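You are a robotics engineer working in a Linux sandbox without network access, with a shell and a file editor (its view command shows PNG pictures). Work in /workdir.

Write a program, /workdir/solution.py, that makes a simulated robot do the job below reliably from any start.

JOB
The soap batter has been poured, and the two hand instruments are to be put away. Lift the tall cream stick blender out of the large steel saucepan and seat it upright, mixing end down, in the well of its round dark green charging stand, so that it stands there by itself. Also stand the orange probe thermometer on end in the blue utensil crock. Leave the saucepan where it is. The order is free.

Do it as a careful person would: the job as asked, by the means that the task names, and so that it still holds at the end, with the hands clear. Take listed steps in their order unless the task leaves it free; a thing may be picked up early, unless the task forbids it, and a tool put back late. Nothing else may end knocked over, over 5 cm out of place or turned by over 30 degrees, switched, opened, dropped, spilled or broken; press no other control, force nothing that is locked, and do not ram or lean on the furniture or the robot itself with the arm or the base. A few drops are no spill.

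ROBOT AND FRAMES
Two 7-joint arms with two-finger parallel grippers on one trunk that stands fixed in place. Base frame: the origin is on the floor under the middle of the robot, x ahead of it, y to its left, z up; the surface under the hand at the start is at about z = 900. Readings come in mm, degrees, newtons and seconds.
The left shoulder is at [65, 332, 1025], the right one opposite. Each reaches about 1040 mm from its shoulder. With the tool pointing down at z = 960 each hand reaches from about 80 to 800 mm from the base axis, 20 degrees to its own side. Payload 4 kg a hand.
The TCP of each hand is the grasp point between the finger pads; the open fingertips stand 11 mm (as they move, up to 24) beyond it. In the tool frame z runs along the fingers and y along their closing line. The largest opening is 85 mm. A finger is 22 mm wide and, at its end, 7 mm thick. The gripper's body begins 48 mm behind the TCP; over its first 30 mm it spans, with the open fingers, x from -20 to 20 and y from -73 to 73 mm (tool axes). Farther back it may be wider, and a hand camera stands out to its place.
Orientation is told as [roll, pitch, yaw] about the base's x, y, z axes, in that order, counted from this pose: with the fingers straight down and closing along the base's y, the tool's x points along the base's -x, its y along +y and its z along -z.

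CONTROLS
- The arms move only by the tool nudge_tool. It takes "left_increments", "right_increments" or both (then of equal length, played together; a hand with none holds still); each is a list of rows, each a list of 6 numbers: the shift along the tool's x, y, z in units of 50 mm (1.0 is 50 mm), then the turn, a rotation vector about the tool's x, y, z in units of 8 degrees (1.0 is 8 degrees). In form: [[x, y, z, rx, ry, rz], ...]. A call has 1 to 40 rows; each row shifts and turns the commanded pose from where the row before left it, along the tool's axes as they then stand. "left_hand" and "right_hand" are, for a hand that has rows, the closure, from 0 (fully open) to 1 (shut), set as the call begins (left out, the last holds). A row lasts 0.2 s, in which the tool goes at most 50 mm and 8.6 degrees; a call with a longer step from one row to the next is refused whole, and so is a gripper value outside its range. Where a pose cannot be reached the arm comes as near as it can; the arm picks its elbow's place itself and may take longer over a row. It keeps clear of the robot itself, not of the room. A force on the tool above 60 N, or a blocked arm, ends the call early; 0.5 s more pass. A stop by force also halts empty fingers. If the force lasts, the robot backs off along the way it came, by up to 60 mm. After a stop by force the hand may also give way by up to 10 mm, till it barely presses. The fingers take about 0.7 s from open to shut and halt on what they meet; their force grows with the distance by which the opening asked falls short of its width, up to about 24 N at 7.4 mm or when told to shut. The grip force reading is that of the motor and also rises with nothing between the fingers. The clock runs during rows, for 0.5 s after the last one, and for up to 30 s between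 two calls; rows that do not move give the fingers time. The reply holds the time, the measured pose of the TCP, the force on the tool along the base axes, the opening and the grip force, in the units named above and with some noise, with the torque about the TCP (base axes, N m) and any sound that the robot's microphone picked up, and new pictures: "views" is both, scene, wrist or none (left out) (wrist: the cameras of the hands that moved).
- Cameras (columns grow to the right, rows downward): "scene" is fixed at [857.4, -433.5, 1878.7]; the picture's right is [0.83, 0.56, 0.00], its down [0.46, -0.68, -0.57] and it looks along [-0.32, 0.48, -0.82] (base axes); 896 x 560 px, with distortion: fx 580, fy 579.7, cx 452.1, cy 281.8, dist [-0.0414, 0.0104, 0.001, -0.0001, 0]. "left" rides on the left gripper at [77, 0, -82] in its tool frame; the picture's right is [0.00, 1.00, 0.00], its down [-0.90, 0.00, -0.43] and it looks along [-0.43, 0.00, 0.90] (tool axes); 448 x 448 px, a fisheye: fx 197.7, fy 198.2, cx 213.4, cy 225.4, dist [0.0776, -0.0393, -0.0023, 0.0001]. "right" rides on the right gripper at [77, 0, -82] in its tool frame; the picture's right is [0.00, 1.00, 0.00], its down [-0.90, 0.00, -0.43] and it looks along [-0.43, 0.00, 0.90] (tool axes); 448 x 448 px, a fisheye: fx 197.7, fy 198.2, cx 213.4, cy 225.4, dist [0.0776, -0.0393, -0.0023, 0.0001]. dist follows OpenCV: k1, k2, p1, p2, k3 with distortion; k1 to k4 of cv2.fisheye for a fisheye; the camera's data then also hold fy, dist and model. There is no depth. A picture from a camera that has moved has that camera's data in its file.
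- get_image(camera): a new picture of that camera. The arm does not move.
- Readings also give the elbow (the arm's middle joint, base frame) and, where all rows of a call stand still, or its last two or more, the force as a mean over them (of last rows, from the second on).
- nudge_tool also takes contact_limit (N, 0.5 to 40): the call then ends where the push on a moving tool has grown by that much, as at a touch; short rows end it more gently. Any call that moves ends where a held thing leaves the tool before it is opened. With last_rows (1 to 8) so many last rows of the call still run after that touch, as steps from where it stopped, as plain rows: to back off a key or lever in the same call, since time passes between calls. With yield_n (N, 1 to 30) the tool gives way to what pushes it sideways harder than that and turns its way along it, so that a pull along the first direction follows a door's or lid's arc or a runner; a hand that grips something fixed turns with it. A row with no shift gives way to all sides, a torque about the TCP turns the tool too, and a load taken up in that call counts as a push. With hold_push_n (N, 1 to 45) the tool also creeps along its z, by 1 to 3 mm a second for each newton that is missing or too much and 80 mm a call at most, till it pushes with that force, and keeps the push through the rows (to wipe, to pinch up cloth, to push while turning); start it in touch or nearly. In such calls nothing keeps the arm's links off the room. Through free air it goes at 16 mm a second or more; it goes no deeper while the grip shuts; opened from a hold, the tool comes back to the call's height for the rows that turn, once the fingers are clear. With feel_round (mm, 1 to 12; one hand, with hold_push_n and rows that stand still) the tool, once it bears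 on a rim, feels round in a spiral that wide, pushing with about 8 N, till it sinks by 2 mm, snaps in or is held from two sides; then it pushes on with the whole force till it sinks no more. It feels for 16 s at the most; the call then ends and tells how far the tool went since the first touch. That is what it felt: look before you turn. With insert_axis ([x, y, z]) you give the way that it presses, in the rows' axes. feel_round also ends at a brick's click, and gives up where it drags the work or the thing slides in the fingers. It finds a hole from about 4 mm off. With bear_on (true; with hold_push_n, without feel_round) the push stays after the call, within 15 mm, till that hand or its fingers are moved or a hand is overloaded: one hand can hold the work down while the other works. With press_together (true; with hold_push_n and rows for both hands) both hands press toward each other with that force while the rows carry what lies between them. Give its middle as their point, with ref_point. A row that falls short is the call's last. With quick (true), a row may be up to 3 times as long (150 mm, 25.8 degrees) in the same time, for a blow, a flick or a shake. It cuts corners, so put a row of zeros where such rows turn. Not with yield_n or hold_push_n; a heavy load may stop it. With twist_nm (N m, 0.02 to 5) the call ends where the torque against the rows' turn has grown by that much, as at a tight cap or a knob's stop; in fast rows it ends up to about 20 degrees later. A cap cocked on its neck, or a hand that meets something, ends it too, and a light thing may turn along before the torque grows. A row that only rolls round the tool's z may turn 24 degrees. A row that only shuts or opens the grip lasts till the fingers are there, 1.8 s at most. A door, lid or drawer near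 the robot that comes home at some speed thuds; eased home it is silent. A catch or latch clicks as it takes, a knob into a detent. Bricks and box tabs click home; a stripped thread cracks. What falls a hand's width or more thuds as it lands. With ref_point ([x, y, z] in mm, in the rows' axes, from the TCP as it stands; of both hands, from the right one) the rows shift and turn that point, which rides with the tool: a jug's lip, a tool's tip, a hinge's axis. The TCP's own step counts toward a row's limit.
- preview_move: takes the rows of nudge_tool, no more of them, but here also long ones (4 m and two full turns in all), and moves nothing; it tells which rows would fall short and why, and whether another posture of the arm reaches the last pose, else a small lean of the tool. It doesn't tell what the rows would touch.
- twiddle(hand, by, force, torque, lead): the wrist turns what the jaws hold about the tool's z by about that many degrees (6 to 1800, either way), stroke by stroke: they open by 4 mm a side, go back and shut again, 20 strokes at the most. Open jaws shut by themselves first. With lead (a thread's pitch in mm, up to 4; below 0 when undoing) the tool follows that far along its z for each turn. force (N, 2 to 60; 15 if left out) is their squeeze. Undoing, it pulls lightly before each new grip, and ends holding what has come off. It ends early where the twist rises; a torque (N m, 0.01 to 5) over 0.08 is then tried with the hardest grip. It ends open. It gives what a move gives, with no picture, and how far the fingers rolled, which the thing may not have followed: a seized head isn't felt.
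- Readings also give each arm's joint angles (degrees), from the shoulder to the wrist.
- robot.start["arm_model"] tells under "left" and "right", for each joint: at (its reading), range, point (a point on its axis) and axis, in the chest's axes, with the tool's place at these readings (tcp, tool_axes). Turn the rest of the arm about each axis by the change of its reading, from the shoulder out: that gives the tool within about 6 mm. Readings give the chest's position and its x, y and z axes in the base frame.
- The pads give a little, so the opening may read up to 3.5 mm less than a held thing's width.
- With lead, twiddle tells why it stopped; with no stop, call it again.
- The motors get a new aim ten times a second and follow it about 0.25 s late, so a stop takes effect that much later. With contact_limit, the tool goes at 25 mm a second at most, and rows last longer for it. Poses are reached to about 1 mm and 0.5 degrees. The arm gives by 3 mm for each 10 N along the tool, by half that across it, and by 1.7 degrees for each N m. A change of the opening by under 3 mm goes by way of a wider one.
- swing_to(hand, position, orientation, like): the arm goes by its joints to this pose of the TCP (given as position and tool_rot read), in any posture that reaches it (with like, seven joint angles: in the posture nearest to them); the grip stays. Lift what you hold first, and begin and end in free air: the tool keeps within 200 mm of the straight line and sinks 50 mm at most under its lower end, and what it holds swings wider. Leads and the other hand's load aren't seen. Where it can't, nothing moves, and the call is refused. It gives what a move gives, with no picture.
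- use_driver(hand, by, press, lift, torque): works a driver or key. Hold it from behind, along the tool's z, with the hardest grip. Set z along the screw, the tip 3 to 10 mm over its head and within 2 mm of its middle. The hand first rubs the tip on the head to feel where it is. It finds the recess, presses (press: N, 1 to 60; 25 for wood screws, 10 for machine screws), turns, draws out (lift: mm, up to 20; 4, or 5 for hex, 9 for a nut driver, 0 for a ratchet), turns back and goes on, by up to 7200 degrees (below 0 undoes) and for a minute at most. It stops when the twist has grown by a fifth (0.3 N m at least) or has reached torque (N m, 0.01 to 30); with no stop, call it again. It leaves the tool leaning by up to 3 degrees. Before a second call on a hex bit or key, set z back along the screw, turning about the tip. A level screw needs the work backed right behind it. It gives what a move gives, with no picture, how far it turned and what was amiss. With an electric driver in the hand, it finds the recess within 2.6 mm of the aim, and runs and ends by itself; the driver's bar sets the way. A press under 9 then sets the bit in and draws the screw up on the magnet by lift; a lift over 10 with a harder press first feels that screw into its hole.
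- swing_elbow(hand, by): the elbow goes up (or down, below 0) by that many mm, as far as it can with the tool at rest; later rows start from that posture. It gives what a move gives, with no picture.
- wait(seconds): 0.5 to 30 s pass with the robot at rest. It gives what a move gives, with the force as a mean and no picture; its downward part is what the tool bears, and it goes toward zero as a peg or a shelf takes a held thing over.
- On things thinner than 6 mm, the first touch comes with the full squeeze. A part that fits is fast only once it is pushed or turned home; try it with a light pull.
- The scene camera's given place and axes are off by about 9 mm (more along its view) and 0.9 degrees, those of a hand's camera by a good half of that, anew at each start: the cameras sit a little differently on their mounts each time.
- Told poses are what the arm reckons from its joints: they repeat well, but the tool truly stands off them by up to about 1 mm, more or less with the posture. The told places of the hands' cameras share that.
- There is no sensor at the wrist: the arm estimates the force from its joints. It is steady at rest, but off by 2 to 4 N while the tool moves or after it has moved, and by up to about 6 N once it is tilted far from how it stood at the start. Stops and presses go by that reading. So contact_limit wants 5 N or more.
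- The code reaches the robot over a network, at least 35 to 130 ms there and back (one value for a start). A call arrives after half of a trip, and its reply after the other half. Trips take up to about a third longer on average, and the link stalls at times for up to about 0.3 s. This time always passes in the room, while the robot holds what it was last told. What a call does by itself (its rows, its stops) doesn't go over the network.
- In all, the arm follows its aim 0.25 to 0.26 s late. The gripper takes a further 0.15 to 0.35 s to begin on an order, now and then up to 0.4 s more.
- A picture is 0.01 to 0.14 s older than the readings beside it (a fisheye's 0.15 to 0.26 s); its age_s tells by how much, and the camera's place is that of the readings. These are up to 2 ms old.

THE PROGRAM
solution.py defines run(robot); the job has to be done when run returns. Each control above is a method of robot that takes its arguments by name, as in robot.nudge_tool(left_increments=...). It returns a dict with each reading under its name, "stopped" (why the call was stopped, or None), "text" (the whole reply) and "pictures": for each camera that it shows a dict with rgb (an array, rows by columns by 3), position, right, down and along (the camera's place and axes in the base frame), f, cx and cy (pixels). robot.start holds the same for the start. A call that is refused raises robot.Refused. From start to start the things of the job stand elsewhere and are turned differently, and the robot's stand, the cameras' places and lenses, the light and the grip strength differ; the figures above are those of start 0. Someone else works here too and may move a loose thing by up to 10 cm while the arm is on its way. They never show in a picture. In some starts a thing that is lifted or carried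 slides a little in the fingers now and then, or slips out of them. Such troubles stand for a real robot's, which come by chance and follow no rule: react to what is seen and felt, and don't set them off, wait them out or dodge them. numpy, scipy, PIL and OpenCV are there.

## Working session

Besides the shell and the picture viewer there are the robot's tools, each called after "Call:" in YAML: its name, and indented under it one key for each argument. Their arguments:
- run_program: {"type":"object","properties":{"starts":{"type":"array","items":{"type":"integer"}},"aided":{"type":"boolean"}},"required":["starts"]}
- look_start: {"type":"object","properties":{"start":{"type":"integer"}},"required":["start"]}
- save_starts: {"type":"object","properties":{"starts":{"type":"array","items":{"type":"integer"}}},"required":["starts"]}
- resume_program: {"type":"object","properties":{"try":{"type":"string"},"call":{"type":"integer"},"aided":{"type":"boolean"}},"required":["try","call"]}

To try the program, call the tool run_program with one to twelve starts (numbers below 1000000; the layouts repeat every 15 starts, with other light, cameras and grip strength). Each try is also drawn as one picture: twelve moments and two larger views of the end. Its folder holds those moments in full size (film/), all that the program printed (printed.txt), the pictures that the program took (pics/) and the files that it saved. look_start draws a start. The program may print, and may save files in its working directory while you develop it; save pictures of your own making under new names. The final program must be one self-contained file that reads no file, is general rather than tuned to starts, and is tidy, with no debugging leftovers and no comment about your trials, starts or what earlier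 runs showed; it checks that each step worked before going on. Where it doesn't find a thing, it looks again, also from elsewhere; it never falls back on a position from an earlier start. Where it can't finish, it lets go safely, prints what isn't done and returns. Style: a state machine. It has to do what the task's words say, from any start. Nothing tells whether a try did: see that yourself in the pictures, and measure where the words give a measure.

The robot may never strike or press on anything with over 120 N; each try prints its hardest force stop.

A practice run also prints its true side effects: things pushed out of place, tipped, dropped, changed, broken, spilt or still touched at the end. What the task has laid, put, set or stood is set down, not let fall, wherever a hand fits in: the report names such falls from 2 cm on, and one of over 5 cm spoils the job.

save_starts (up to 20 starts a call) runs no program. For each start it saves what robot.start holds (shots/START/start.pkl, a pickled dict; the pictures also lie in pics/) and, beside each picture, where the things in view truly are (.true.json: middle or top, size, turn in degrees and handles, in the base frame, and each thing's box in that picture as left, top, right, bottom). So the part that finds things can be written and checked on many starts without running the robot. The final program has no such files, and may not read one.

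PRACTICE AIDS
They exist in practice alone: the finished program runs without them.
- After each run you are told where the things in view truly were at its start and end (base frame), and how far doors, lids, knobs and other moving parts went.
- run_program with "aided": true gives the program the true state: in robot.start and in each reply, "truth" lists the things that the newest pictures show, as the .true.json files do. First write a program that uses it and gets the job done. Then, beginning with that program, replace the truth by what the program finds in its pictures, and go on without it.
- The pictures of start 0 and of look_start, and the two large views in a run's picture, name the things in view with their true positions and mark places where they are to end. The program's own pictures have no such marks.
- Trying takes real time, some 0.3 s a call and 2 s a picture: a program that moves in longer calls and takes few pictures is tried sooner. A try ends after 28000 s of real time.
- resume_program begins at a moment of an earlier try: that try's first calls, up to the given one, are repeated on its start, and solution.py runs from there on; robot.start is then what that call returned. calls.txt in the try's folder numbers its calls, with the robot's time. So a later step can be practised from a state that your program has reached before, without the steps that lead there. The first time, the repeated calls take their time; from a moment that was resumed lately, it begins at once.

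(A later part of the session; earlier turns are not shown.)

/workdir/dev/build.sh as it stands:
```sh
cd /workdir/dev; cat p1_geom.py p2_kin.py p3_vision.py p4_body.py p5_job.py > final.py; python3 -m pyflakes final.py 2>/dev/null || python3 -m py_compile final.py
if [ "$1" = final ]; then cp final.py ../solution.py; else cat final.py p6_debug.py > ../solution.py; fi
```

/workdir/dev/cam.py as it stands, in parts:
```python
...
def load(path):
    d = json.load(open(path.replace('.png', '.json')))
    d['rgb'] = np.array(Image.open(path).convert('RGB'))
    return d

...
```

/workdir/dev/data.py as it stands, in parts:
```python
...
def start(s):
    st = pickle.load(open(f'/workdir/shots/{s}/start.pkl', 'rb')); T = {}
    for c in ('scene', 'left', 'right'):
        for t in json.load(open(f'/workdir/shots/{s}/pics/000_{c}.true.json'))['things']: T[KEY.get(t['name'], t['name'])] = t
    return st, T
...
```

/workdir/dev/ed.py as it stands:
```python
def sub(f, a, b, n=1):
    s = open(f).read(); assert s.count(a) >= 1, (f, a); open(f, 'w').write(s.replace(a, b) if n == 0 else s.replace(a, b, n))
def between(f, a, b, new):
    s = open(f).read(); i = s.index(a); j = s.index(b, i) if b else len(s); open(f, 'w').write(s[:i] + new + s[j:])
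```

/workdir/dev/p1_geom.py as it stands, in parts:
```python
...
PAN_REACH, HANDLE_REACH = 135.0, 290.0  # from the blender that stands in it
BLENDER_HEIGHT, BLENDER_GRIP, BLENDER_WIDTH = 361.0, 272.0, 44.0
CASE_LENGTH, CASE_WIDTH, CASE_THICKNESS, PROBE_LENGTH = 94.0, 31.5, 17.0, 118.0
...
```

```bash
cd /workdir/dev; cat dry.sh; python3 - <<'EOF'
from ed import sub
sub('p1_geom.py', "361.0, 272.0, 44.0", "361.0, 243.0, 48.0")
EOF
timeout 560 sh dry.sh 2>&1 | tail -20 | cut -c1-200
```

```text
cd /workdir/dev; sh build.sh; x=$1
(python3 t_sim.py $(for i in 0 1 2 3 4 5 6 7; do echo $i$x; done) > /tmp/a.txt 2>&1 &  python3 t_sim.py $(for i in 8 9 10 11 12 13 14; do echo $i$x; done) > /tmp/b.txt 2>&1; wait); cat /tmp/a.txt /tmp/b.txt
0 OK [1, 1] t=101 cpu=5 r(10, -1, 0) 4.3 W[ 508  326 1179]-71 r(100, -4.0) 2.1 l 1.2 W[ 554 -292 1181]58 12
1 OK [1, 1] t=89 cpu=5 r(0, 1, 0) 5.1 W[ 587  257 1214]-66 r(80, -4.0) 2.9 l 1.1 W[ 541 -352 1142]38 10
2 OK [1, 1] t=92 cpu=6 r(0, -1, 0) 2.7 W[ 550  286 1227]-66 r(0, -4.0) 1.9 l 0.6 W[ 404 -250 1244]39 10
3 OK [1, 1] t=87 cpu=5 r(30, 1, 0) 3.3 W[ 568  335 1201]-60 r(340, 4.0) 1.3 l 2.1 W[ 566 -371 1259]53 12
4 OK [1, 1] t=98 cpu=4 r(0, -1, 0) 3.9 W[ 595  372 1172]-67 r(40, -4.0) 1.3 l 0.6 W[ 627 -316 1204]63 13
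5 OK [1, 1] t=90 cpu=5 r(30, 1, 0) 2.1 W[ 335  381 1097]-66 r(0, 4.0) 1.4 l 0.8 W[ 453 -261 1148]54 12
6 OK [1, 1] t=98 cpu=6 r(30, 1, 0) 3.5 W[ 562  386 1150]-62 r(0, 4.0) 1.3 l 0.6 W[ 401 -291 1141]60 13
7 OK [1, 1] t=93 cpu=5 r(30, 1, 0) 3.4 W[ 441  300 1161]-69 r(100, 4.0) 1.1 l 0.6 W[ 453 -333 1229]30 12
8 OK [1, 1] t=90 cpu=6 r(10, 1, 0) 4.2 W[ 397  223 1128]-78 r(80, -4.0) 1.9 l 2.1 W[ 490 -298 1245]27 12
9 OK [1, 1] t=79 cpu=4 r(10, -1, 0) 4.1 W[ 347  558 1163]-29 r(60, -4.0) 2.1 r 1.8 W[ 523  332 1218]-62 8
10 OK [1, 1] t=84 cpu=6 r(20, -1, 0) 2.6 W[ 468  375 1169]-70 r(40, 4.0) 0.7 l 2.0 W[ 554 -292 1181]58 11
11 OK [1, 1] t=101 cpu=6 r(0, -1, 0) 2.6 W[ 579  235 1137]-70 r(40, -4.0) 1.3 l 0.7 W[ 522 -345 1161]46 12
12 OK [1, 1] t=88 cpu=6 l(40, 1, 0) 4.3 W[ 254 -183 1506]37 l(0, -4.0) 1.5 l 0.8 W[ 573 -493 1222]46 11
13 OK [1, 1] t=99 cpu=5 r(30, 1, 0) 2.1 W[ 373  244 1123]-70 r(340, 4.0) 1.3 l 1.1 W[ 560 -449 1189]46 14
14 OK [1, 1] t=88 cpu=5 r(0, -1, 0) 2.2 W[ 506  459 1118]-71 r(40, -4.0) 1.3 l 2.1 W[ 453 -261 1148]54 10
```

Call:
run_program:
  starts: [13,110,113,130,2010,2013,2015,2019,2,9]
  aided: true

```text
start 13: the program ran to its end; ended at 200 s after 140 calls; force stops 0; side effects: none; picture: runs/020_start13/film.png
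truly, at the start (base frame, mm): cordless stick blender middle [832.0, 241.0, 1085.0], turned -38.0 degrees; blender's charging stand middle [725.0, -157.0, 920.0], turned -90.0 degrees; probe thermometer middle [684.0, -347.0, 909.0], turned -116.0 degrees; utensil crock middle [474.0, -4.0, 980.0], turned -85.0 degrees; saucepan of soap batter middle [783.0, 293.0, 963.0], turned -38.0 degrees
truly, at the end (base frame, mm): cordless stick blender middle [725.0, -158.0, 1092.0], turned -64.0 degrees; blender's charging stand middle [725.0, -157.0, 920.0], turned -90.0 degrees; probe thermometer middle [509.0, -18.0, 1016.0], turned -18.0 degrees; utensil crock middle [474.0, -4.0, 980.0], turned -85.0 degrees; saucepan of soap batter middle [783.0, 293.0, 963.0], turned -38.0 degrees; blender's run key middle [725.0, -158.0, 1272.0], slid to -0.0 (shut 0.0, open 2.0); blender's charging stand cord middle [786.0, -258.0, 938.0]; blender's charging stand plug middle [879.0, -310.0, 921.0], turned -90.0 degrees
truly, parts that move: thermometer's on/off key slides from 0 (shut) to 2 (open) mm: -0 at the start, -0 to -0 on the way, -0 at the end; blender's run key slides from 0 (shut) to 2 (open) mm: -0 at the start, -0 to -0 on the way, -0 at the end
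lift_blender: the blender has slid 101 mm down in the fingers

start 110: the program ran to its end; ended at 330 s after 228 calls; force stops 0; side effects: none; picture: runs/020_start110/film.png
truly, at the start (base frame, mm): cordless stick blender middle [825.0, 265.0, 1085.0], turned -90.0 degrees; blender's charging stand middle [675.0, -107.0, 920.0], turned -90.0 degrees; probe thermometer middle [713.0, -316.0, 909.0], turned -112.0 degrees; utensil crock middle [513.0, 208.0, 980.0], turned -107.0 degrees; saucepan of soap batter middle [835.0, 335.0, 963.0], turned -90.0 degrees
truly, at the end (base frame, mm): cordless stick blender middle [677.0, -107.0, 1092.0], turned -154.0 degrees; blender's charging stand middle [675.0, -107.0, 920.0], turned -90.0 degrees; probe thermometer middle [545.0, 208.0, 1016.0], turned -1.0 degrees; utensil crock middle [513.0, 208.0, 980.0], turned -107.0 degrees; saucepan of soap batter middle [835.0, 335.0, 963.0], turned -90.0 degrees; blender's run key middle [677.0, -107.0, 1272.0], slid to -0.0 (shut 0.0, open 2.0); blender's charging stand cord middle [736.0, -208.0, 938.0]; blender's charging stand plug middle [829.0, -260.0, 921.0], turned -90.0 degrees
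truly, parts that move: blender's run key slides from 0 (shut) to 2 (open) mm: -0 at the start, -0 to -0 on the way, -0 at the end; thermometer's on/off key slides from 0 (shut) to 2 (open) mm: -0 at the start, -0 to -0 on the way, -0 at the end
lift_thermometer: the thermometer has left the fingers
lift_blender: the blender has slid 68 mm down in the fingers
lift_blender: the blender has slid 54 mm down in the fingers
lift_blender: the blender has slid 60 mm down in the fingers

start 113: the program ran to its end; ended at 157 s after 105 calls; force stops 0; side effects: none; picture: runs/020_start113/film.png
truly, at the start (base frame, mm): cordless stick blender middle [848.0, 286.0, 1085.0], turned 17.0 degrees; blender's charging stand middle [725.0, -157.0, 920.0], turned -90.0 degrees; probe thermometer middle [463.0, -299.0, 909.0], turned 81.0 degrees; utensil crock middle [552.0, -79.0, 980.0], turned 19.0 degrees; saucepan of soap batter middle [777.0, 275.0, 963.0], turned 17.0 degrees; thermometer's on/off key middle [477.0, -211.0, 917.0], slid to -0.0 (shut 0.0, open 2.0)
truly, at the end (base frame, mm): cordless stick blender middle [723.0, -158.0, 1092.0], turned -46.0 degrees; blender's charging stand middle [725.0, -157.0, 920.0], turned -90.0 degrees; probe thermometer middle [546.0, -118.0, 1016.0], turned -97.0 degrees; utensil crock middle [552.0, -79.0, 980.0], turned 19.0 degrees; saucepan of soap batter middle [777.0, 275.0, 963.0], turned 17.0 degrees; blender's run key middle [723.0, -158.0, 1272.0], slid to -0.0 (shut 0.0, open 2.0); thermometer's on/off key middle [543.0, -132.0, 1104.0], slid to -0.0 (shut 0.0, open 2.0); blender's charging stand cord middle [786.0, -258.0, 938.0]; spatula with a wooden handle middle [935.0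, -135.0, 906.0], turned -178.0 degrees; blender's charging stand plug middle [879.0, -310.0, 921.0], turned -90.0 degrees
truly, parts that move: thermometer's on/off key slides from 0 (shut) to 2 (open) mm: -0 at the start, -0 to -0 on the way, -0 at the end; blender's run key slides from 0 (shut) to 2 (open) mm: -0 at the start, -0 to -0 on the way, -0 at the end; kitchen scale tare button slides from 0 (shut) to 2 (open) mm: -0 at the start, -0 to -0 on the way, -0 at the end

start 130: the program ran to its end; ended at 264 s after 196 calls; force stops 0; side effects: none; picture: runs/020_start130/film.png
truly, at the start (base frame, mm): cordless stick blender middle [762.0, 359.0, 1085.0], turned -30.0 degrees; blender's charging stand middle [675.0, -57.0, 920.0], turned -90.0 degrees; probe thermometer middle [476.0, -72.0, 909.0], turned 136.0 degrees; utensil crock middle [574.0, 109.0, 980.0], turned 20.0 degrees; saucepan of soap batter middle [706.0, 403.0, 963.0], turned -30.0 degrees; thermometer's on/off key middle [412.0, -10.0, 917.0], slid to -0.0 (shut 0.0, open 2.0)
truly, at the end (base frame, mm): cordless stick blender middle [676.0, -61.0, 1092.0], turned -59.0 degrees; blender's charging stand middle [675.0, -57.0, 920.0], turned -90.0 degrees; probe thermometer middle [604.0, 133.0, 1016.0], turned 36.0 degrees; utensil crock middle [574.0, 109.0, 980.0], turned 20.0 degrees; saucepan of soap batter middle [706.0, 403.0, 963.0], turned -30.0 degrees; blender's run key middle [676.0, -61.0, 1272.0], slid to -0.0 (shut 0.0, open 2.0); thermometer's on/off key middle [605.0, 132.0, 1105.0], slid to -0.0 (shut 0.0, open 2.0); blender's charging stand cord middle [736.0, -158.0, 938.0]; blender's charging stand plug middle [829.0, -210.0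, 921.0], turned -90.0 degrees; whisk middle [950.0, -365.0, 927.0], turned 0.0 degrees
truly, parts that move: thermometer's on/off key slides from 0 (shut) to 2 (open) mm: -0 at the start, -0 to -0 on the way, -0 at the end; blender's run key slides from 0 (shut) to 2 (open) mm: -0 at the start, -0 to -0 on the way, -0 at the end
lift_thermometer: the thermometer has left the fingers
lift_blender: the blender has slid 45 mm down in the fingers
lift_blender: the blender has slid 109 mm down in the fingers

start 2010: the program ran to its end; ended at 189 s after 136 calls; force stops 0; side effects: none; picture: runs/020_start2010/film.png
truly, at the start (base frame, mm): cordless stick blender middle [812.0, 372.0, 1085.0], turned -7.0 degrees; blender's charging stand middle [675.0, -57.0, 920.0], turned -90.0 degrees; probe thermometer middle [486.0, -283.0, 909.0], turned -2.0 degrees; utensil crock middle [461.0, 102.0, 980.0], turned 175.0 degrees; saucepan of soap batter middle [743.0, 391.0, 963.0], turned -7.0 degrees
truly, at the end (base frame, mm): cordless stick blender middle [678.0, -56.0, 1092.0], turned -42.0 degrees; blender's charging stand middle [675.0, -57.0, 920.0], turned -90.0 degrees; probe thermometer middle [467.0, 64.0, 1016.0], turned -81.0 degrees; utensil crock middle [461.0, 102.0, 980.0], turned 175.0 degrees; saucepan of soap batter middle [743.0, 391.0, 963.0], turned -7.0 degrees; blender's run key middle [678.0, -56.0, 1272.0], slid to -0.0 (shut 0.0, open 2.0); blender's charging stand cord middle [736.0, -158.0, 938.0]; blender's charging stand plug middle [829.0, -210.0, 921.0], turned -90.0 degrees
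truly, parts that move: blender's run key slides from 0 (shut) to 2 (open) mm: -0 at the start, -0 to -0 on the way, -0 at the end; thermometer's on/off key slides from 0 (shut) to 2 (open) mm: -0 at the start, -0 to -0 on the way, -0 at the end
carry_blender: the left hand did not get to its goal (stopped in row 16 (left hand): the held thing left the tool; the commanded pose is now the measured one)

start 2013: the program ran to its end; ended at 168 s after 123 calls; force stops 0; side effects: none; picture: runs/020_start2013/film.png
truly, at the start (base frame, mm): cordless stick blender middle [693.0, 325.0, 1085.0], turned -74.0 degrees; blender's charging stand middle [675.0, -107.0, 920.0], turned -90.0 degrees; probe thermometer middle [423.0, -175.0, 909.0], turned -65.0 degrees; utensil crock middle [640.0, 39.0, 980.0], turned -73.0 degrees; saucepan of soap batter middle [684.0, 396.0, 963.0], turned -74.0 degrees; thermometer's on/off key middle [461.0, -255.0, 917.0], slid to -0.0 (shut 0.0, open 2.0)
truly, at the end (base frame, mm): cordless stick blender middle [678.0, -108.0, 1092.0], turned -71.0 degrees; blender's charging stand middle [675.0, -107.0, 920.0], turned -90.0 degrees; probe thermometer middle [676.0, 25.0, 1016.0], turned -24.0 degrees; utensil crock middle [640.0, 39.0, 980.0], turned -73.0 degrees; saucepan of soap batter middle [684.0, 396.0, 963.0], turned -74.0 degrees; blender's run key middle [678.0, -109.0, 1272.0], slid to -0.0 (shut 0.0, open 2.0); blender's charging stand cord middle [736.0, -208.0, 938.0]; blender's charging stand plug middle [829.0, -260.0, 921.0], turned -90.0 degrees; whisk middle [950.0, -415.0, 927.0], turned 0.0 degrees
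truly, parts that move: thermometer's on/off key slides from 0 (shut) to 2 (open) mm: -0 at the start, -0 to -0 on the way, -0 at the end; blender's run key slides from 0 (shut) to 2 (open) mm: -0 at the start, -0 to -0 on the way, -0 at the end
grip_thermometer: the thermometer is not seen where it lay

start 2015: the program ran to its end; ended at 152 s after 106 calls; force stops 0; side effects: none; picture: runs/020_start2015/film.png
truly, at the start (base frame, mm): cordless stick blender middle [825.0, 265.0, 1085.0], turned -90.0 degrees; blender's charging stand middle [675.0, -107.0, 920.0], turned -90.0 degrees; probe thermometer middle [713.0, -316.0, 909.0], turned -112.0 degrees; utensil crock middle [513.0, 208.0, 980.0], turned -107.0 degrees; saucepan of soap batter middle [835.0, 335.0, 963.0], turned -90.0 degrees
truly, at the end (base frame, mm): cordless stick blender middle [676.0, -108.0, 1092.0], turned -117.0 degrees; blender's charging stand middle [675.0, -107.0, 920.0], turned -90.0 degrees; probe thermometer middle [552.0, 208.0, 1016.0], turned 6.0 degrees; utensil crock middle [513.0, 208.0, 980.0], turned -107.0 degrees; saucepan of soap batter middle [835.0, 335.0, 963.0], turned -90.0 degrees; blender's run key middle [676.0, -108.0, 1272.0], slid to -0.0 (shut 0.0, open 2.0); blender's charging stand cord middle [736.0, -208.0, 938.0]; blender's charging stand plug middle [829.0, -260.0, 921.0], turned -90.0 degrees
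truly, parts that move: thermometer's on/off key slides from 0 (shut) to 2 (open) mm: -0 at the start, -0 to -0 on the way, -0 at the end; blender's run key slides from 0 (shut) to 2 (open) mm: -0 at the start, -0 to -0 on the way, -0 at the end

start 2019: the program ran to its end; ended at 216 s after 184 calls; force stops 0; side effects: stick blender tipped; picture: runs/020_start2019/film.png
truly, at the start (base frame, mm): cordless stick blender middle [798.0, 253.0, 1085.0], turned -90.0 degrees; blender's charging stand middle [725.0, -107.0, 920.0], turned -90.0 degrees; probe thermometer middle [679.0, -360.0, 909.0], turned 160.0 degrees; utensil crock middle [515.0, 279.0, 980.0], turned -1.0 degrees; saucepan of soap batter middle [809.0, 324.0, 963.0], turned -90.0 degrees
truly, at the end (base frame, mm): cordless stick blender middle [979.0, 381.0, 987.0], turned 35.0 degrees; blender's charging stand middle [725.0, -107.0, 920.0], turned -90.0 degrees; probe thermometer middle [521.0, 247.0, 1016.0], turned -68.0 degrees; utensil crock middle [515.0, 279.0, 980.0], turned -1.0 degrees; saucepan of soap batter middle [808.0, 325.0, 963.0], turned -91.0 degrees; blender's mixing disc middle [858.0, 278.0, 1042.0], turned to 0.4 degrees (shut 0.0, open 360.0)
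truly, parts that move: blender's run key slides from 0 (shut) to 2 (open) mm: -0 at the start, -0 to -0 on the way, -0 at the end; thermometer's on/off key slides from 0 (shut) to 2 (open) mm: -0 at the start, -0 to -0 on the way, -0 at the end; blender's mixing disc turns from 0 (shut) to 360 (open) degrees: 0.4 at the start, 0.4 to 0.4 on the way, 0.4 at the end
grip_thermometer: the thermometer is not seen where it lay
lift_thermometer: the thermometer has left the fingers
carry_blender: there is no clear way to carry it
carry_blender: there is no clear way to carry it
carry_blender: there is no clear way to carry it
carry_blender: there is no clear way to carry it
carry_blender: there is no clear way to carry it
carry_blender: there is no clear way to carry it
carry_blender: there is no clear way to carry it
carry_blender: there is no clear way to carry it
put_back: there is no clear way to carry it
Not done: the blender is not seated in its stand

start 2: the program ran to its end; ended at 167 s after 109 calls; force stops 0; side effects: none; picture: runs/020_start2/film.png
truly, at the start (base frame, mm): cordless stick blender middle [728.0, 321.0, 1085.0], turned 21.0 degrees; blender's charging stand middle [675.0, -157.0, 920.0], turned -90.0 degrees; probe thermometer middle [471.0, -434.0, 909.0], turned 108.0 degrees; utensil crock middle [694.0, -7.0, 980.0], turned -172.0 degrees; saucepan of soap batter middle [658.0, 305.0, 963.0], turned 21.0 degrees; thermometer's on/off key middle [444.0, -349.0, 917.0], slid to -0.0 (shut 0.0, open 2.0)
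truly, at the end (base frame, mm): cordless stick blender middle [674.0, -158.0, 1092.0], turned -15.0 degrees; blender's charging stand middle [675.0, -157.0, 920.0], turned -90.0 degrees; probe thermometer middle [655.0, -7.0, 1016.0], turned -180.0 degrees; utensil crock middle [694.0, -7.0, 980.0], turned -172.0 degrees; saucepan of soap batter middle [658.0, 305.0, 963.0], turned 21.0 degrees; blender's run key middle [674.0, -158.0, 1272.0], slid to -0.0 (shut 0.0, open 2.0); blender's charging stand cord middle [736.0, -258.0, 938.0]; blender's charging stand plug middle [829.0, -310.0, 921.0], turned -90.0 degrees
truly, parts that move: thermometer's on/off key slides from 0 (shut) to 2 (open) mm: -0 at the start, -0 to -0 on the way, -0 at the end; blender's run key slides from 0 (shut) to 2 (open) mm: -0 at the start, -0 to -0 on the way, -0 at the end; kitchen scale tare button slides from 0 (shut) to 2 (open) mm: -0 at the start, -0 to -0 on the way, -0 at the end

start 9: the program ran to its end; ended at 184 s after 132 calls; force stops 0; side effects: none; picture: runs/020_start9/film.png
truly, at the start (base frame, mm): cordless stick blender middle [798.0, 253.0, 1085.0], turned -90.0 degrees; blender's charging stand middle [725.0, -107.0, 920.0], turned -90.0 degrees; probe thermometer middle [679.0, -360.0, 909.0], turned 160.0 degrees; utensil crock middle [515.0, 279.0, 980.0], turned -1.0 degrees; saucepan of soap batter middle [809.0, 324.0, 963.0], turned -90.0 degrees
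truly, at the end (base frame, mm): cordless stick blender middle [725.0, -106.0, 1092.0], turned -79.0 degrees; blender's charging stand middle [725.0, -107.0, 920.0], turned -90.0 degrees; probe thermometer middle [509.0, 316.0, 1016.0], turned 102.0 degrees; utensil crock middle [515.0, 279.0, 980.0], turned -1.0 degrees; saucepan of soap batter middle [809.0, 324.0, 963.0], turned -90.0 degrees; blender's run key middle [725.0, -106.0, 1272.0], slid to -0.0 (shut 0.0, open 2.0); blender's charging stand cord middle [786.0, -208.0, 938.0]; blender's charging stand plug middle [879.0, -260.0, 921.0], turned -90.0 degrees
truly, parts that move: blender's run key slides from 0 (shut) to 2 (open) mm: -0 at the start, -0 to -0 on the way, -0 at the end; thermometer's on/off key slides from 0 (shut) to 2 (open) mm: -0 at the start, -0 to -0 on the way, -0 at the end
lift_thermometer: the thermometer has left the fingers
```

```bash
cd /workdir/dev; cat > t_slide.py <<'EOF'
import glob, pickle, numpy as np, os, sys
for d in sorted(sum((glob.glob('/workdir/runs/%s*' % a) for a in sys.argv[1:]), [])):
    f=d+'/log.pkl'
    if not os.path.exists(f): continue
    L=pickle.load(open(f,'rb'))
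    out=[]; prev=None; last=None
    for e in L:
        h=e['holders'].get('blender')
        if h and 'blender' in e['truth']:
            n=e['now']; t=e['truth']['blender']
            grip=n[h+'_position'][2]-(t['centre'][2]-180.5)
            if not prev and 'blender' in last['truth']:
                g0=last['now'][h+'_position'][2]-(last['truth']['blender']['centre'][2]-180.5)
                out.append('| %s F%.0f pre %.0f p%.0f:'%(h[0],n[h+'_gripper_force'],g0, last['now'][h+'_tool_rot'][1]))
            out.append('%.0f(%.0f)'%(grip,n[h+'_opening']))
        prev=h; last=e
    tr=open(d+'/printed.txt').read()
    print(os.path.basename(d), *out[:22], sorted({l[:44] for l in tr.splitlines() if 'blender' in l and 'slid' not in l}) or '')
EOF
python3 t_slide.py 020; grep -A12 -m1 reach_blender /workdir/runs/020_start2019/trace.txt | cut -c1-200; tail -12 /workdir/runs/020_start2019/trace.txt | cut -c1-200
```

```text
020_start110 | l F30 pre 245 p76: 311(43) | l F30 pre 244 p76: 297(43) | l F30 pre 245 p76: 304(43) | l F30 pre 243 p86: 243(49) 250(48) 251(48) 250(48) 
020_start113 | l F29 pre 245 p86: 244(49) 244(49) 244(49) 244(49) 
020_start13 | l F30 pre 243 p76: 345(43) | l F31 pre 244 p76: 244(48) 258(48) 258(48) 257(48) 
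020_start130 | l F35 pre 244 p76: 286(43) | l F35 pre 243 p76: 352(43) | l F35 pre 245 p76: 249(48) 256(48) 263(48) 265(48) 
020_start2 | l F40 pre 246 p76: 245(48) 246(48) 246(48) 246(48) 
020_start2010 | l F27 pre 246 p76: 245(48) | l F28 pre 246 p76: 245(48) 245(48) 245(48) 245(48) ['carry_blender: the left hand did not get to ']
020_start2013 | l F37 pre 244 p76: 249(48) 257(48) 257(48) 257(48) 
020_start2015 | l F20 pre 244 p76: 245(48) 252(48) 252(48) 252(48) 
020_start2019 | r F23 pre 244 p86: 241(48) 241(48) 240(48) 240(48) 240(48) 240(48) 240(48) 240(48) 240(48) 240(48) ['Not done: the blender is not seated in its s', 'carry_blender: there is no clear way to carr']
020_start9 | l F43 pre 244 p86: 244(49) 248(48) 247(48) 253(48) 
137 reach_blender right 
154 grip_blender right 
      look 156 stE[ 0 -1  1] crE[ 1 -1  0] blE[1 0 1] | st:s 0.75/1 st:l 0.64/1 cr:s 0.95/0 bl:r 0.84/1 bl:s 0.81/0
      look 160 stE[ 1 -1  1] crE[ 1 -1  0] blE[1 0 1] | st:s 0.78/2 st:l 0.39/1 bl:s 0.79/0 bl:r 0.78/1
      look 164 stE[ 1 -1  1] crE[ 1 -1  0] blE[1 0 1] | st:s 0.79/2 bl:s 0.90/0 bl:r 0.53/1
168 lift_blender right 
      look 173 stE[ 1 -1  1] crE[ 1 -1  0] blE[ 1 -1  1] | st:s 0.76/0 st:l 0.58/1 cr:s 0.99/0 bl:s 0.67/0 bl:r 0.53/0
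      look 176 stE[ 1 -1  1] crE[ 1 -1  0] blE[1 0 1] | st:s 0.73/0 st:l 0.60/1 cr:s 0.99/0 bl:s 0.70/0 bl:r 0.55/0
      look 179 stE[ 0 -1  1] crE[ 1 -1  0] blE[ 2 -1  0] | st:s 0.73/0 st:l 0.63/1 cr:s 0.80/0 bl:s 0.69/0 bl:r 0.50/0
179 carry_blender right 
179 recover right 
      look 183 stE[ 1 -1  1] crE[ 1 -1  0] blE[ 2 -1  0] | st:s 0.71/0 st:l 0.60/1 cr:s 0.78/0 bl:s 0.69/0 bl:r 0.55/0
183 carry_blender right 
200 carry_blender right 
200 recover right 
      look 204 stE[ 1 -1  1] crE[ 1 -1  0] blE[ 2 -1  0] | st:s 0.73/0 st:l 0.61/1 cr:s 0.80/0 bl:s 0.69/0 bl:r 0.55/0
204 carry_blender right 
204 recover right 
206 put_back right 
206 recover right 
207 put_back right 
      touch True [-2.4 -1.8 50.6]
210 release right 
215 take_stock right 
      look 216 stE[ 1 -1  1] crE[ 1 -1  0] blE[-151 -106  101] | st:s 0.79/0 st:l 0.66/1 cr:s 0.79/0
```

View /workdir/runs/020_start2019/film.png

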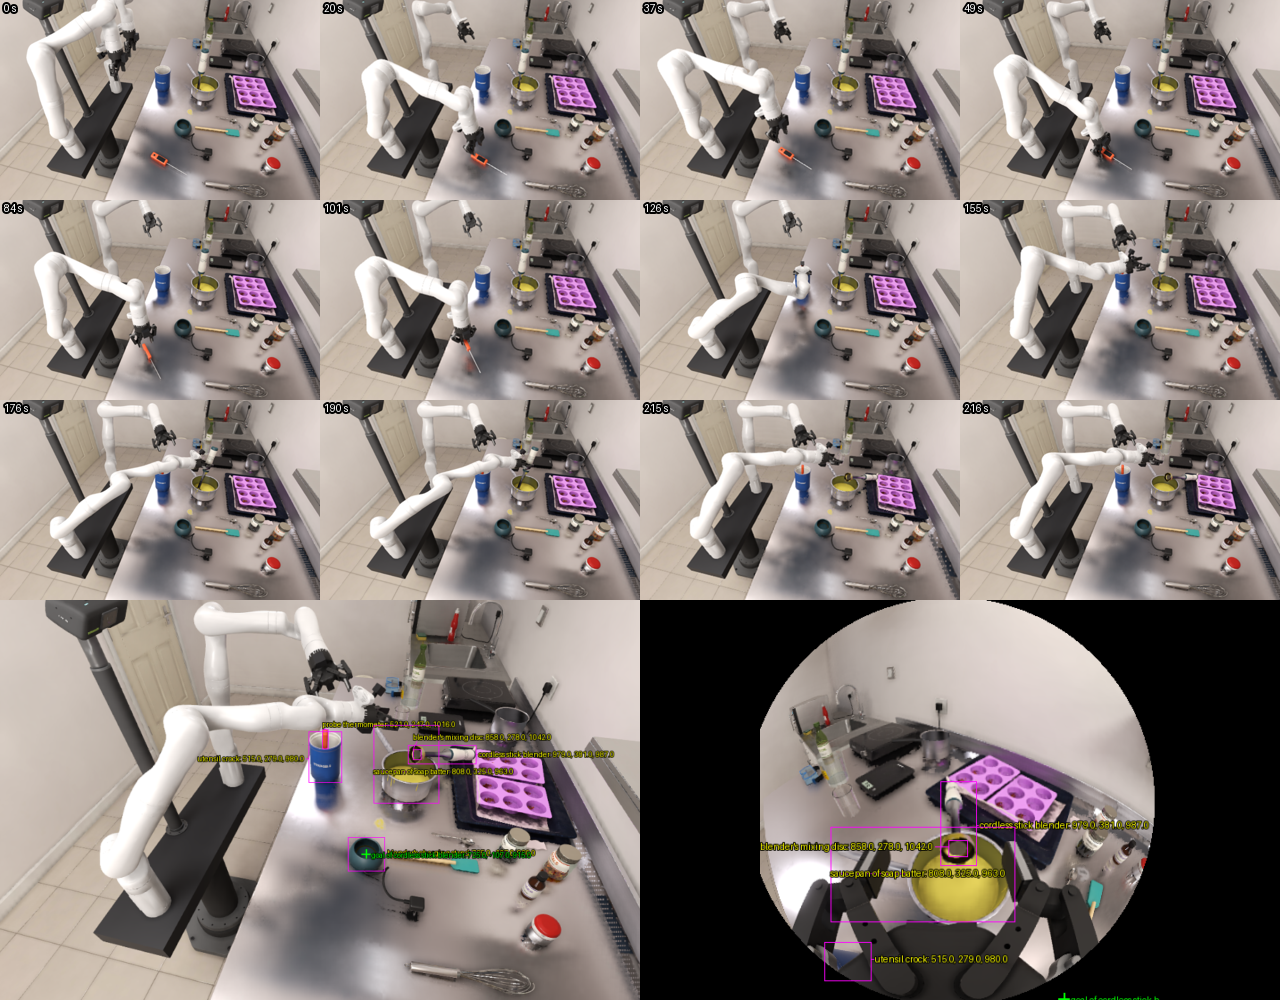

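```bash
cd /workdir/dev; cat > /tmp/q.py <<'EOF'
import pickle, numpy as np
np.set_printoptions(precision=1, suppress=True, linewidth=220)
for run in ('020_start2019','020_start9'):
    L=pickle.load(open('/workdir/runs/%s/log.pkl'%run,'rb'))
    k=[i for i,e in enumerate(L) if e['holders'].get('blender')]
    h=L[k[0]]['holders']['blender']; o='left' if h=='right' else 'right'
    for e in L[k[0]-2:k[0]+4]:
        n=e['now']
        print(run,h,'%.0f'%n['time'], n[h+'_position'], n[h+'_tool_rot'], n[h+'_joint angles'], 'F',n[h+'_contact_force'], '| idle', n[o+'_position'])
EOF
python3 - < /tmp/q.py; sed -n 1,200p t_sim.py | head -90; python3 -c "
import pickle,glob
s=pickle.load(open(glob.glob('/workdir/shots/9/start.pkl')[0],'rb')); print(s['arm_model']['right']['range'])"
```

```text
020_start2019 right 160 [752.5, 215.0, 1153.7] [-0.4, 86.0, -142.0] [37.5, 44.7, -0.9, 73.5, 0.6, -24.2, 0.1] F [1.4, -0.1, 1.3] | idle [564.7, 169.8, 1298.8]
020_start2019 right 164 [796.0, 250.8, 1148.4] [-0.3, 86.0, -141.9] [37.8, 52.7, -0.7, 57.8, 0.7, -16.4, -0.1] F [-0.2, -0.9, 1.1] | idle [564.7, 169.8, 1298.8]
020_start2019 right 173 [833.5, 280.5, 1148.7] [1.0, 74.2, -140.6] [37.9, 62.7, -0.9, 24.6, 0.6, 18.5, 0.5] F [0.8, -0.6, -2.1] | idle [564.9, 170.0, 1298.7]
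020_start2019 right 176 [836.0, 281.6, 1148.4] [-0.7, 73.2, -142.2] [37.8, 64.2, -1.2, 20.5, 0.2, 22.2, 0.6] F [0.6, 0.3, -3.2] | idle [564.9, 169.9, 1298.7]
020_start2019 right 179 [837.9, 282.8, 1147.7] [-0.6, 71.7, -142.1] [37.9, 66.8, -1.1, 13.3, 0.2, 28.2, 0.7] F [0.1, 0.2, -2.5] | idle [564.8, 169.8, 1298.8]
020_start2019 right 183 [837.9, 282.8, 1147.7] [-0.6, 71.7, -142.1] [37.9, 66.8, -1.1, 13.3, 0.2, 28.2, 0.7] F [0.1, 0.1, -2.4] | idle [564.8, 169.8, 1298.8]
020_start9 left 143 [751.2, 289.4, 1151.9] [-0.1, 86.0, 143.7] [-20.9, 32.8, -4.4, 98.1, 68.7, -58.8, -43.7] F [1.3, -1.1, -1.0] | idle [580.1, -338.8, 1156.0]
020_start9 left 147 [795.0, 256.7, 1148.4] [-0.5, 86.0, 143.3] [-16.2, 36.7, -5.5, 91.2, 66.5, -53.4, -44.5] F [2.4, -1.0, -1.3] | idle [580.1, -338.9, 1156.0]
020_start9 left 156 [795.4, 256.7, 1352.3] [-0.1, 85.9, 143.6] [-14.1, 26.2, -2.3, 68.9, 91.9, -48.1, -86.8] F [2.6, -1.5, -8.9] | idle [580.3, -338.8, 1155.9]
020_start9 left 164 [721.8, -104.3, 1266.0] [2.8, 86.0, 149.3] [55.1, 29.0, 34.9, 85.2, 30.5, -21.1, -44.6] F [3.1, -1.5, -7.1] | idle [580.3, -338.9, 1155.9]
020_start9 left 170 [721.3, -103.5, 1196.7] [-3.4, 86.1, 143.1] [57.8, 34.6, 39.5, 92.4, 20.1, -31.9, -37.8] F [1.5, -0.5, -7.5] | idle [580.3, -338.9, 1155.9]
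020_start9 left 177 [721.5, -103.4, 1165.4] [-2.3, 86.5, 144.3] [58.6, 37.9, 41.0, 95.0, 16.5, -37.1, -36.6] F [2.8, -1.2, -4.3] | idle [580.2, -338.9, 1155.9]
"""Kinematic dry run of the job with perfect knowledge: checks the planners only."""
import sys, time, data, os
args = sys.argv[1:]
exec(open('final.py').read()); import pickle; np.set_printoptions(precision=1, suppress=True, linewidth=200)
def true_pose(name, t):
    if name == 'thermometer':
        a = -heading(t['yaw']); return Pose(np.array(t['centre']) - a * 59, axes_from(UP, a))
    return Pose(np.array([*t['centre'][:2], t['foot_top_z'][0]]), np.eye(3))
class Sim:
    class Refused(Exception): pass
    def __init__(s, st): s.start = st; s.now = {k: v for k, v in st.items() if k != 'pictures'}; s.now['stopped'] = None; s.b = Body(s); s.notes = []
    def setq(s, h, q):
        p = s.b.arms[h].poses(np.array([q]))[0]; s.now = dict(s.now, stopped=None)
        s.now[h + '_joint angles'] = list(q); s.now[h + '_position'] = list(p.p)
        with warnings.catch_warnings():
            warnings.simplefilter('ignore'); s.now[h + '_tool_rot'] = list(Rotation.from_matrix(p.R @ TOOL_DOWN).as_euler('xyz', degrees=True))
        s.b.now = s.now; return s.now
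    def wait(s, seconds): return dict(s.now, stopped=None)
    def swing_to(s, hand, position, orientation, like):
        s.now['time'] += np.abs(np.array(like) - s.b.joints(hand)).max() / 20 + 1; s.notes.append(hand[0] + 's')
        goal = Pose(np.array(position), Rotation.from_euler('xyz', orientation, degrees=True).as_matrix() @ TOOL_DOWN)
        return s.setq(hand, s.b.arms[hand].solve([goal], [like], 6)[0][0])
    def nudge_tool(s, contact_limit=None, **k):
        h = 'left' if 'left_increments' in k else 'right'; rows = np.array(k[h + '_increments']); s.now['time'] += len(rows) * .2 + .5
        if h + '_hand' in k:
            o = 85 * (1 - k[h + '_hand']); s.now = dict(s.now); s.now[h + '_opening'] = o or (32 if s.job.task == 'thermometer' else 43); s.b.now = s.now; return s.now
        p = s.b.pose(h); q = s.b.joints(h); t = s.job.task
        for r in rows:
            p = p.stepped(r * [50, 50, 50, 8, 8, 8]); q = s.b.arms[h].solve([p], [q], 5)[0][0]
            if contact_limit in (6, 8) and (p @ s.job.world.poses[t]).at(TIP if t == 'thermometer' else [0, 0, 0])[2] < (910 if t == 'thermometer' else 913):
                return dict(s.setq(h, q), stopped='touch')
        return s.setq(h, q)
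def trial(st, P, tag):
    sim = Sim(st); job = sim.job = Job(sim); w = job.world; w.poses.update(P); w.shapes.update({n: SHAPES[n][0] for n in SHAPES}); job.pan = P['blender'].p; out = []
    job.look = lambda *c: {t: {'scene'} for t in SHAPES}
    job.is_in_crock = lambda v: 'thermometer' not in w.poses
    def tr(j, state):
        if state.__name__ in ('grip_thermometer', 'stand_thermometer'): out.append('%s%s %.1f' % (j.plan.hand[0], j.plan.style, j.plan.cost))
        if state.__name__ == 'grip_blender': out.append('%s %.1f' % (j.plan.hand[0], j.plan.cost))
        if state.__name__ in ('grip_thermometer', 'grip_blender'): o = other(j.plan.hand); out.append('W%s%.0f' % (j.body.pose(o).p.astype(int), bearing(j.body.pose(o).R[:, 2])))
    for n in ('grip_thermometer', 'stand_thermometer', 'grip_blender'):
        def wrapped(f=getattr(job, n)): tr(job, f); return f()
        wrapped.__name__ = n; setattr(job, n, wrapped)
    msgs = []; import builtins; globals().update(print=lambda *a: msgs.append(' '.join(a))); t0 = time.time(); job.run(); globals()['print'] = builtins.print; out = out[:6] + sorted(set(msgs))
    print(tag, 'OK' if len(job.done) == 2 else 'FAIL', list(job.tries.values()), 't=%.0f cpu=%.0f' % (sim.now['time'], time.time() - t0), *out, len(sim.notes), flush=True)
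for a in args:
    s, _, seed = a.partition('+'); st, T = data.start(int(s)); P = {n: true_pose(n, T[n]) for n in SHAPES}
    if seed:
        rng = np.random.default_rng([int(s), int(seed)])
        while True:
            n = rng.choice(['thermometer', 'thermometer', 'crock', 'stand', 'blender']); Q = dict(P); d = 100 * heading(rng.uniform(0, 360))
            Q[n] = Pose(P[n].p + d, turn(UP, rng.uniform(-25, 25)) @ P[n].R)
            ps = [(*Q['crock'].p[:2], 62, 1060), (*Q['stand'].p[:2], 56, 940), (*Q['blender'].p[:2], 125, 1026)]
            if gap(balls_at(Q['thermometer'], BALLS['thermometer']), ps) > 15 and all(np.hypot(x[0] - y[0], x[1] - y[1]) > x[2] + y[2] + 15 for x, y in itertools.combinations(ps, 2)) and Q[n].p[0] > P['stand'].p[0] - 290: break
        P = Q; a += ' %s%s' % (n[:2], d[:2].astype(int))
    trial(st, P, a)
[[-175.0, 175.0], [-126.0, 126.0], [-175.0, 175.0], [2.0, 145.0], [-175.0, 175.0], [-117.0, 117.0], [-175.0, 175.0]]
```

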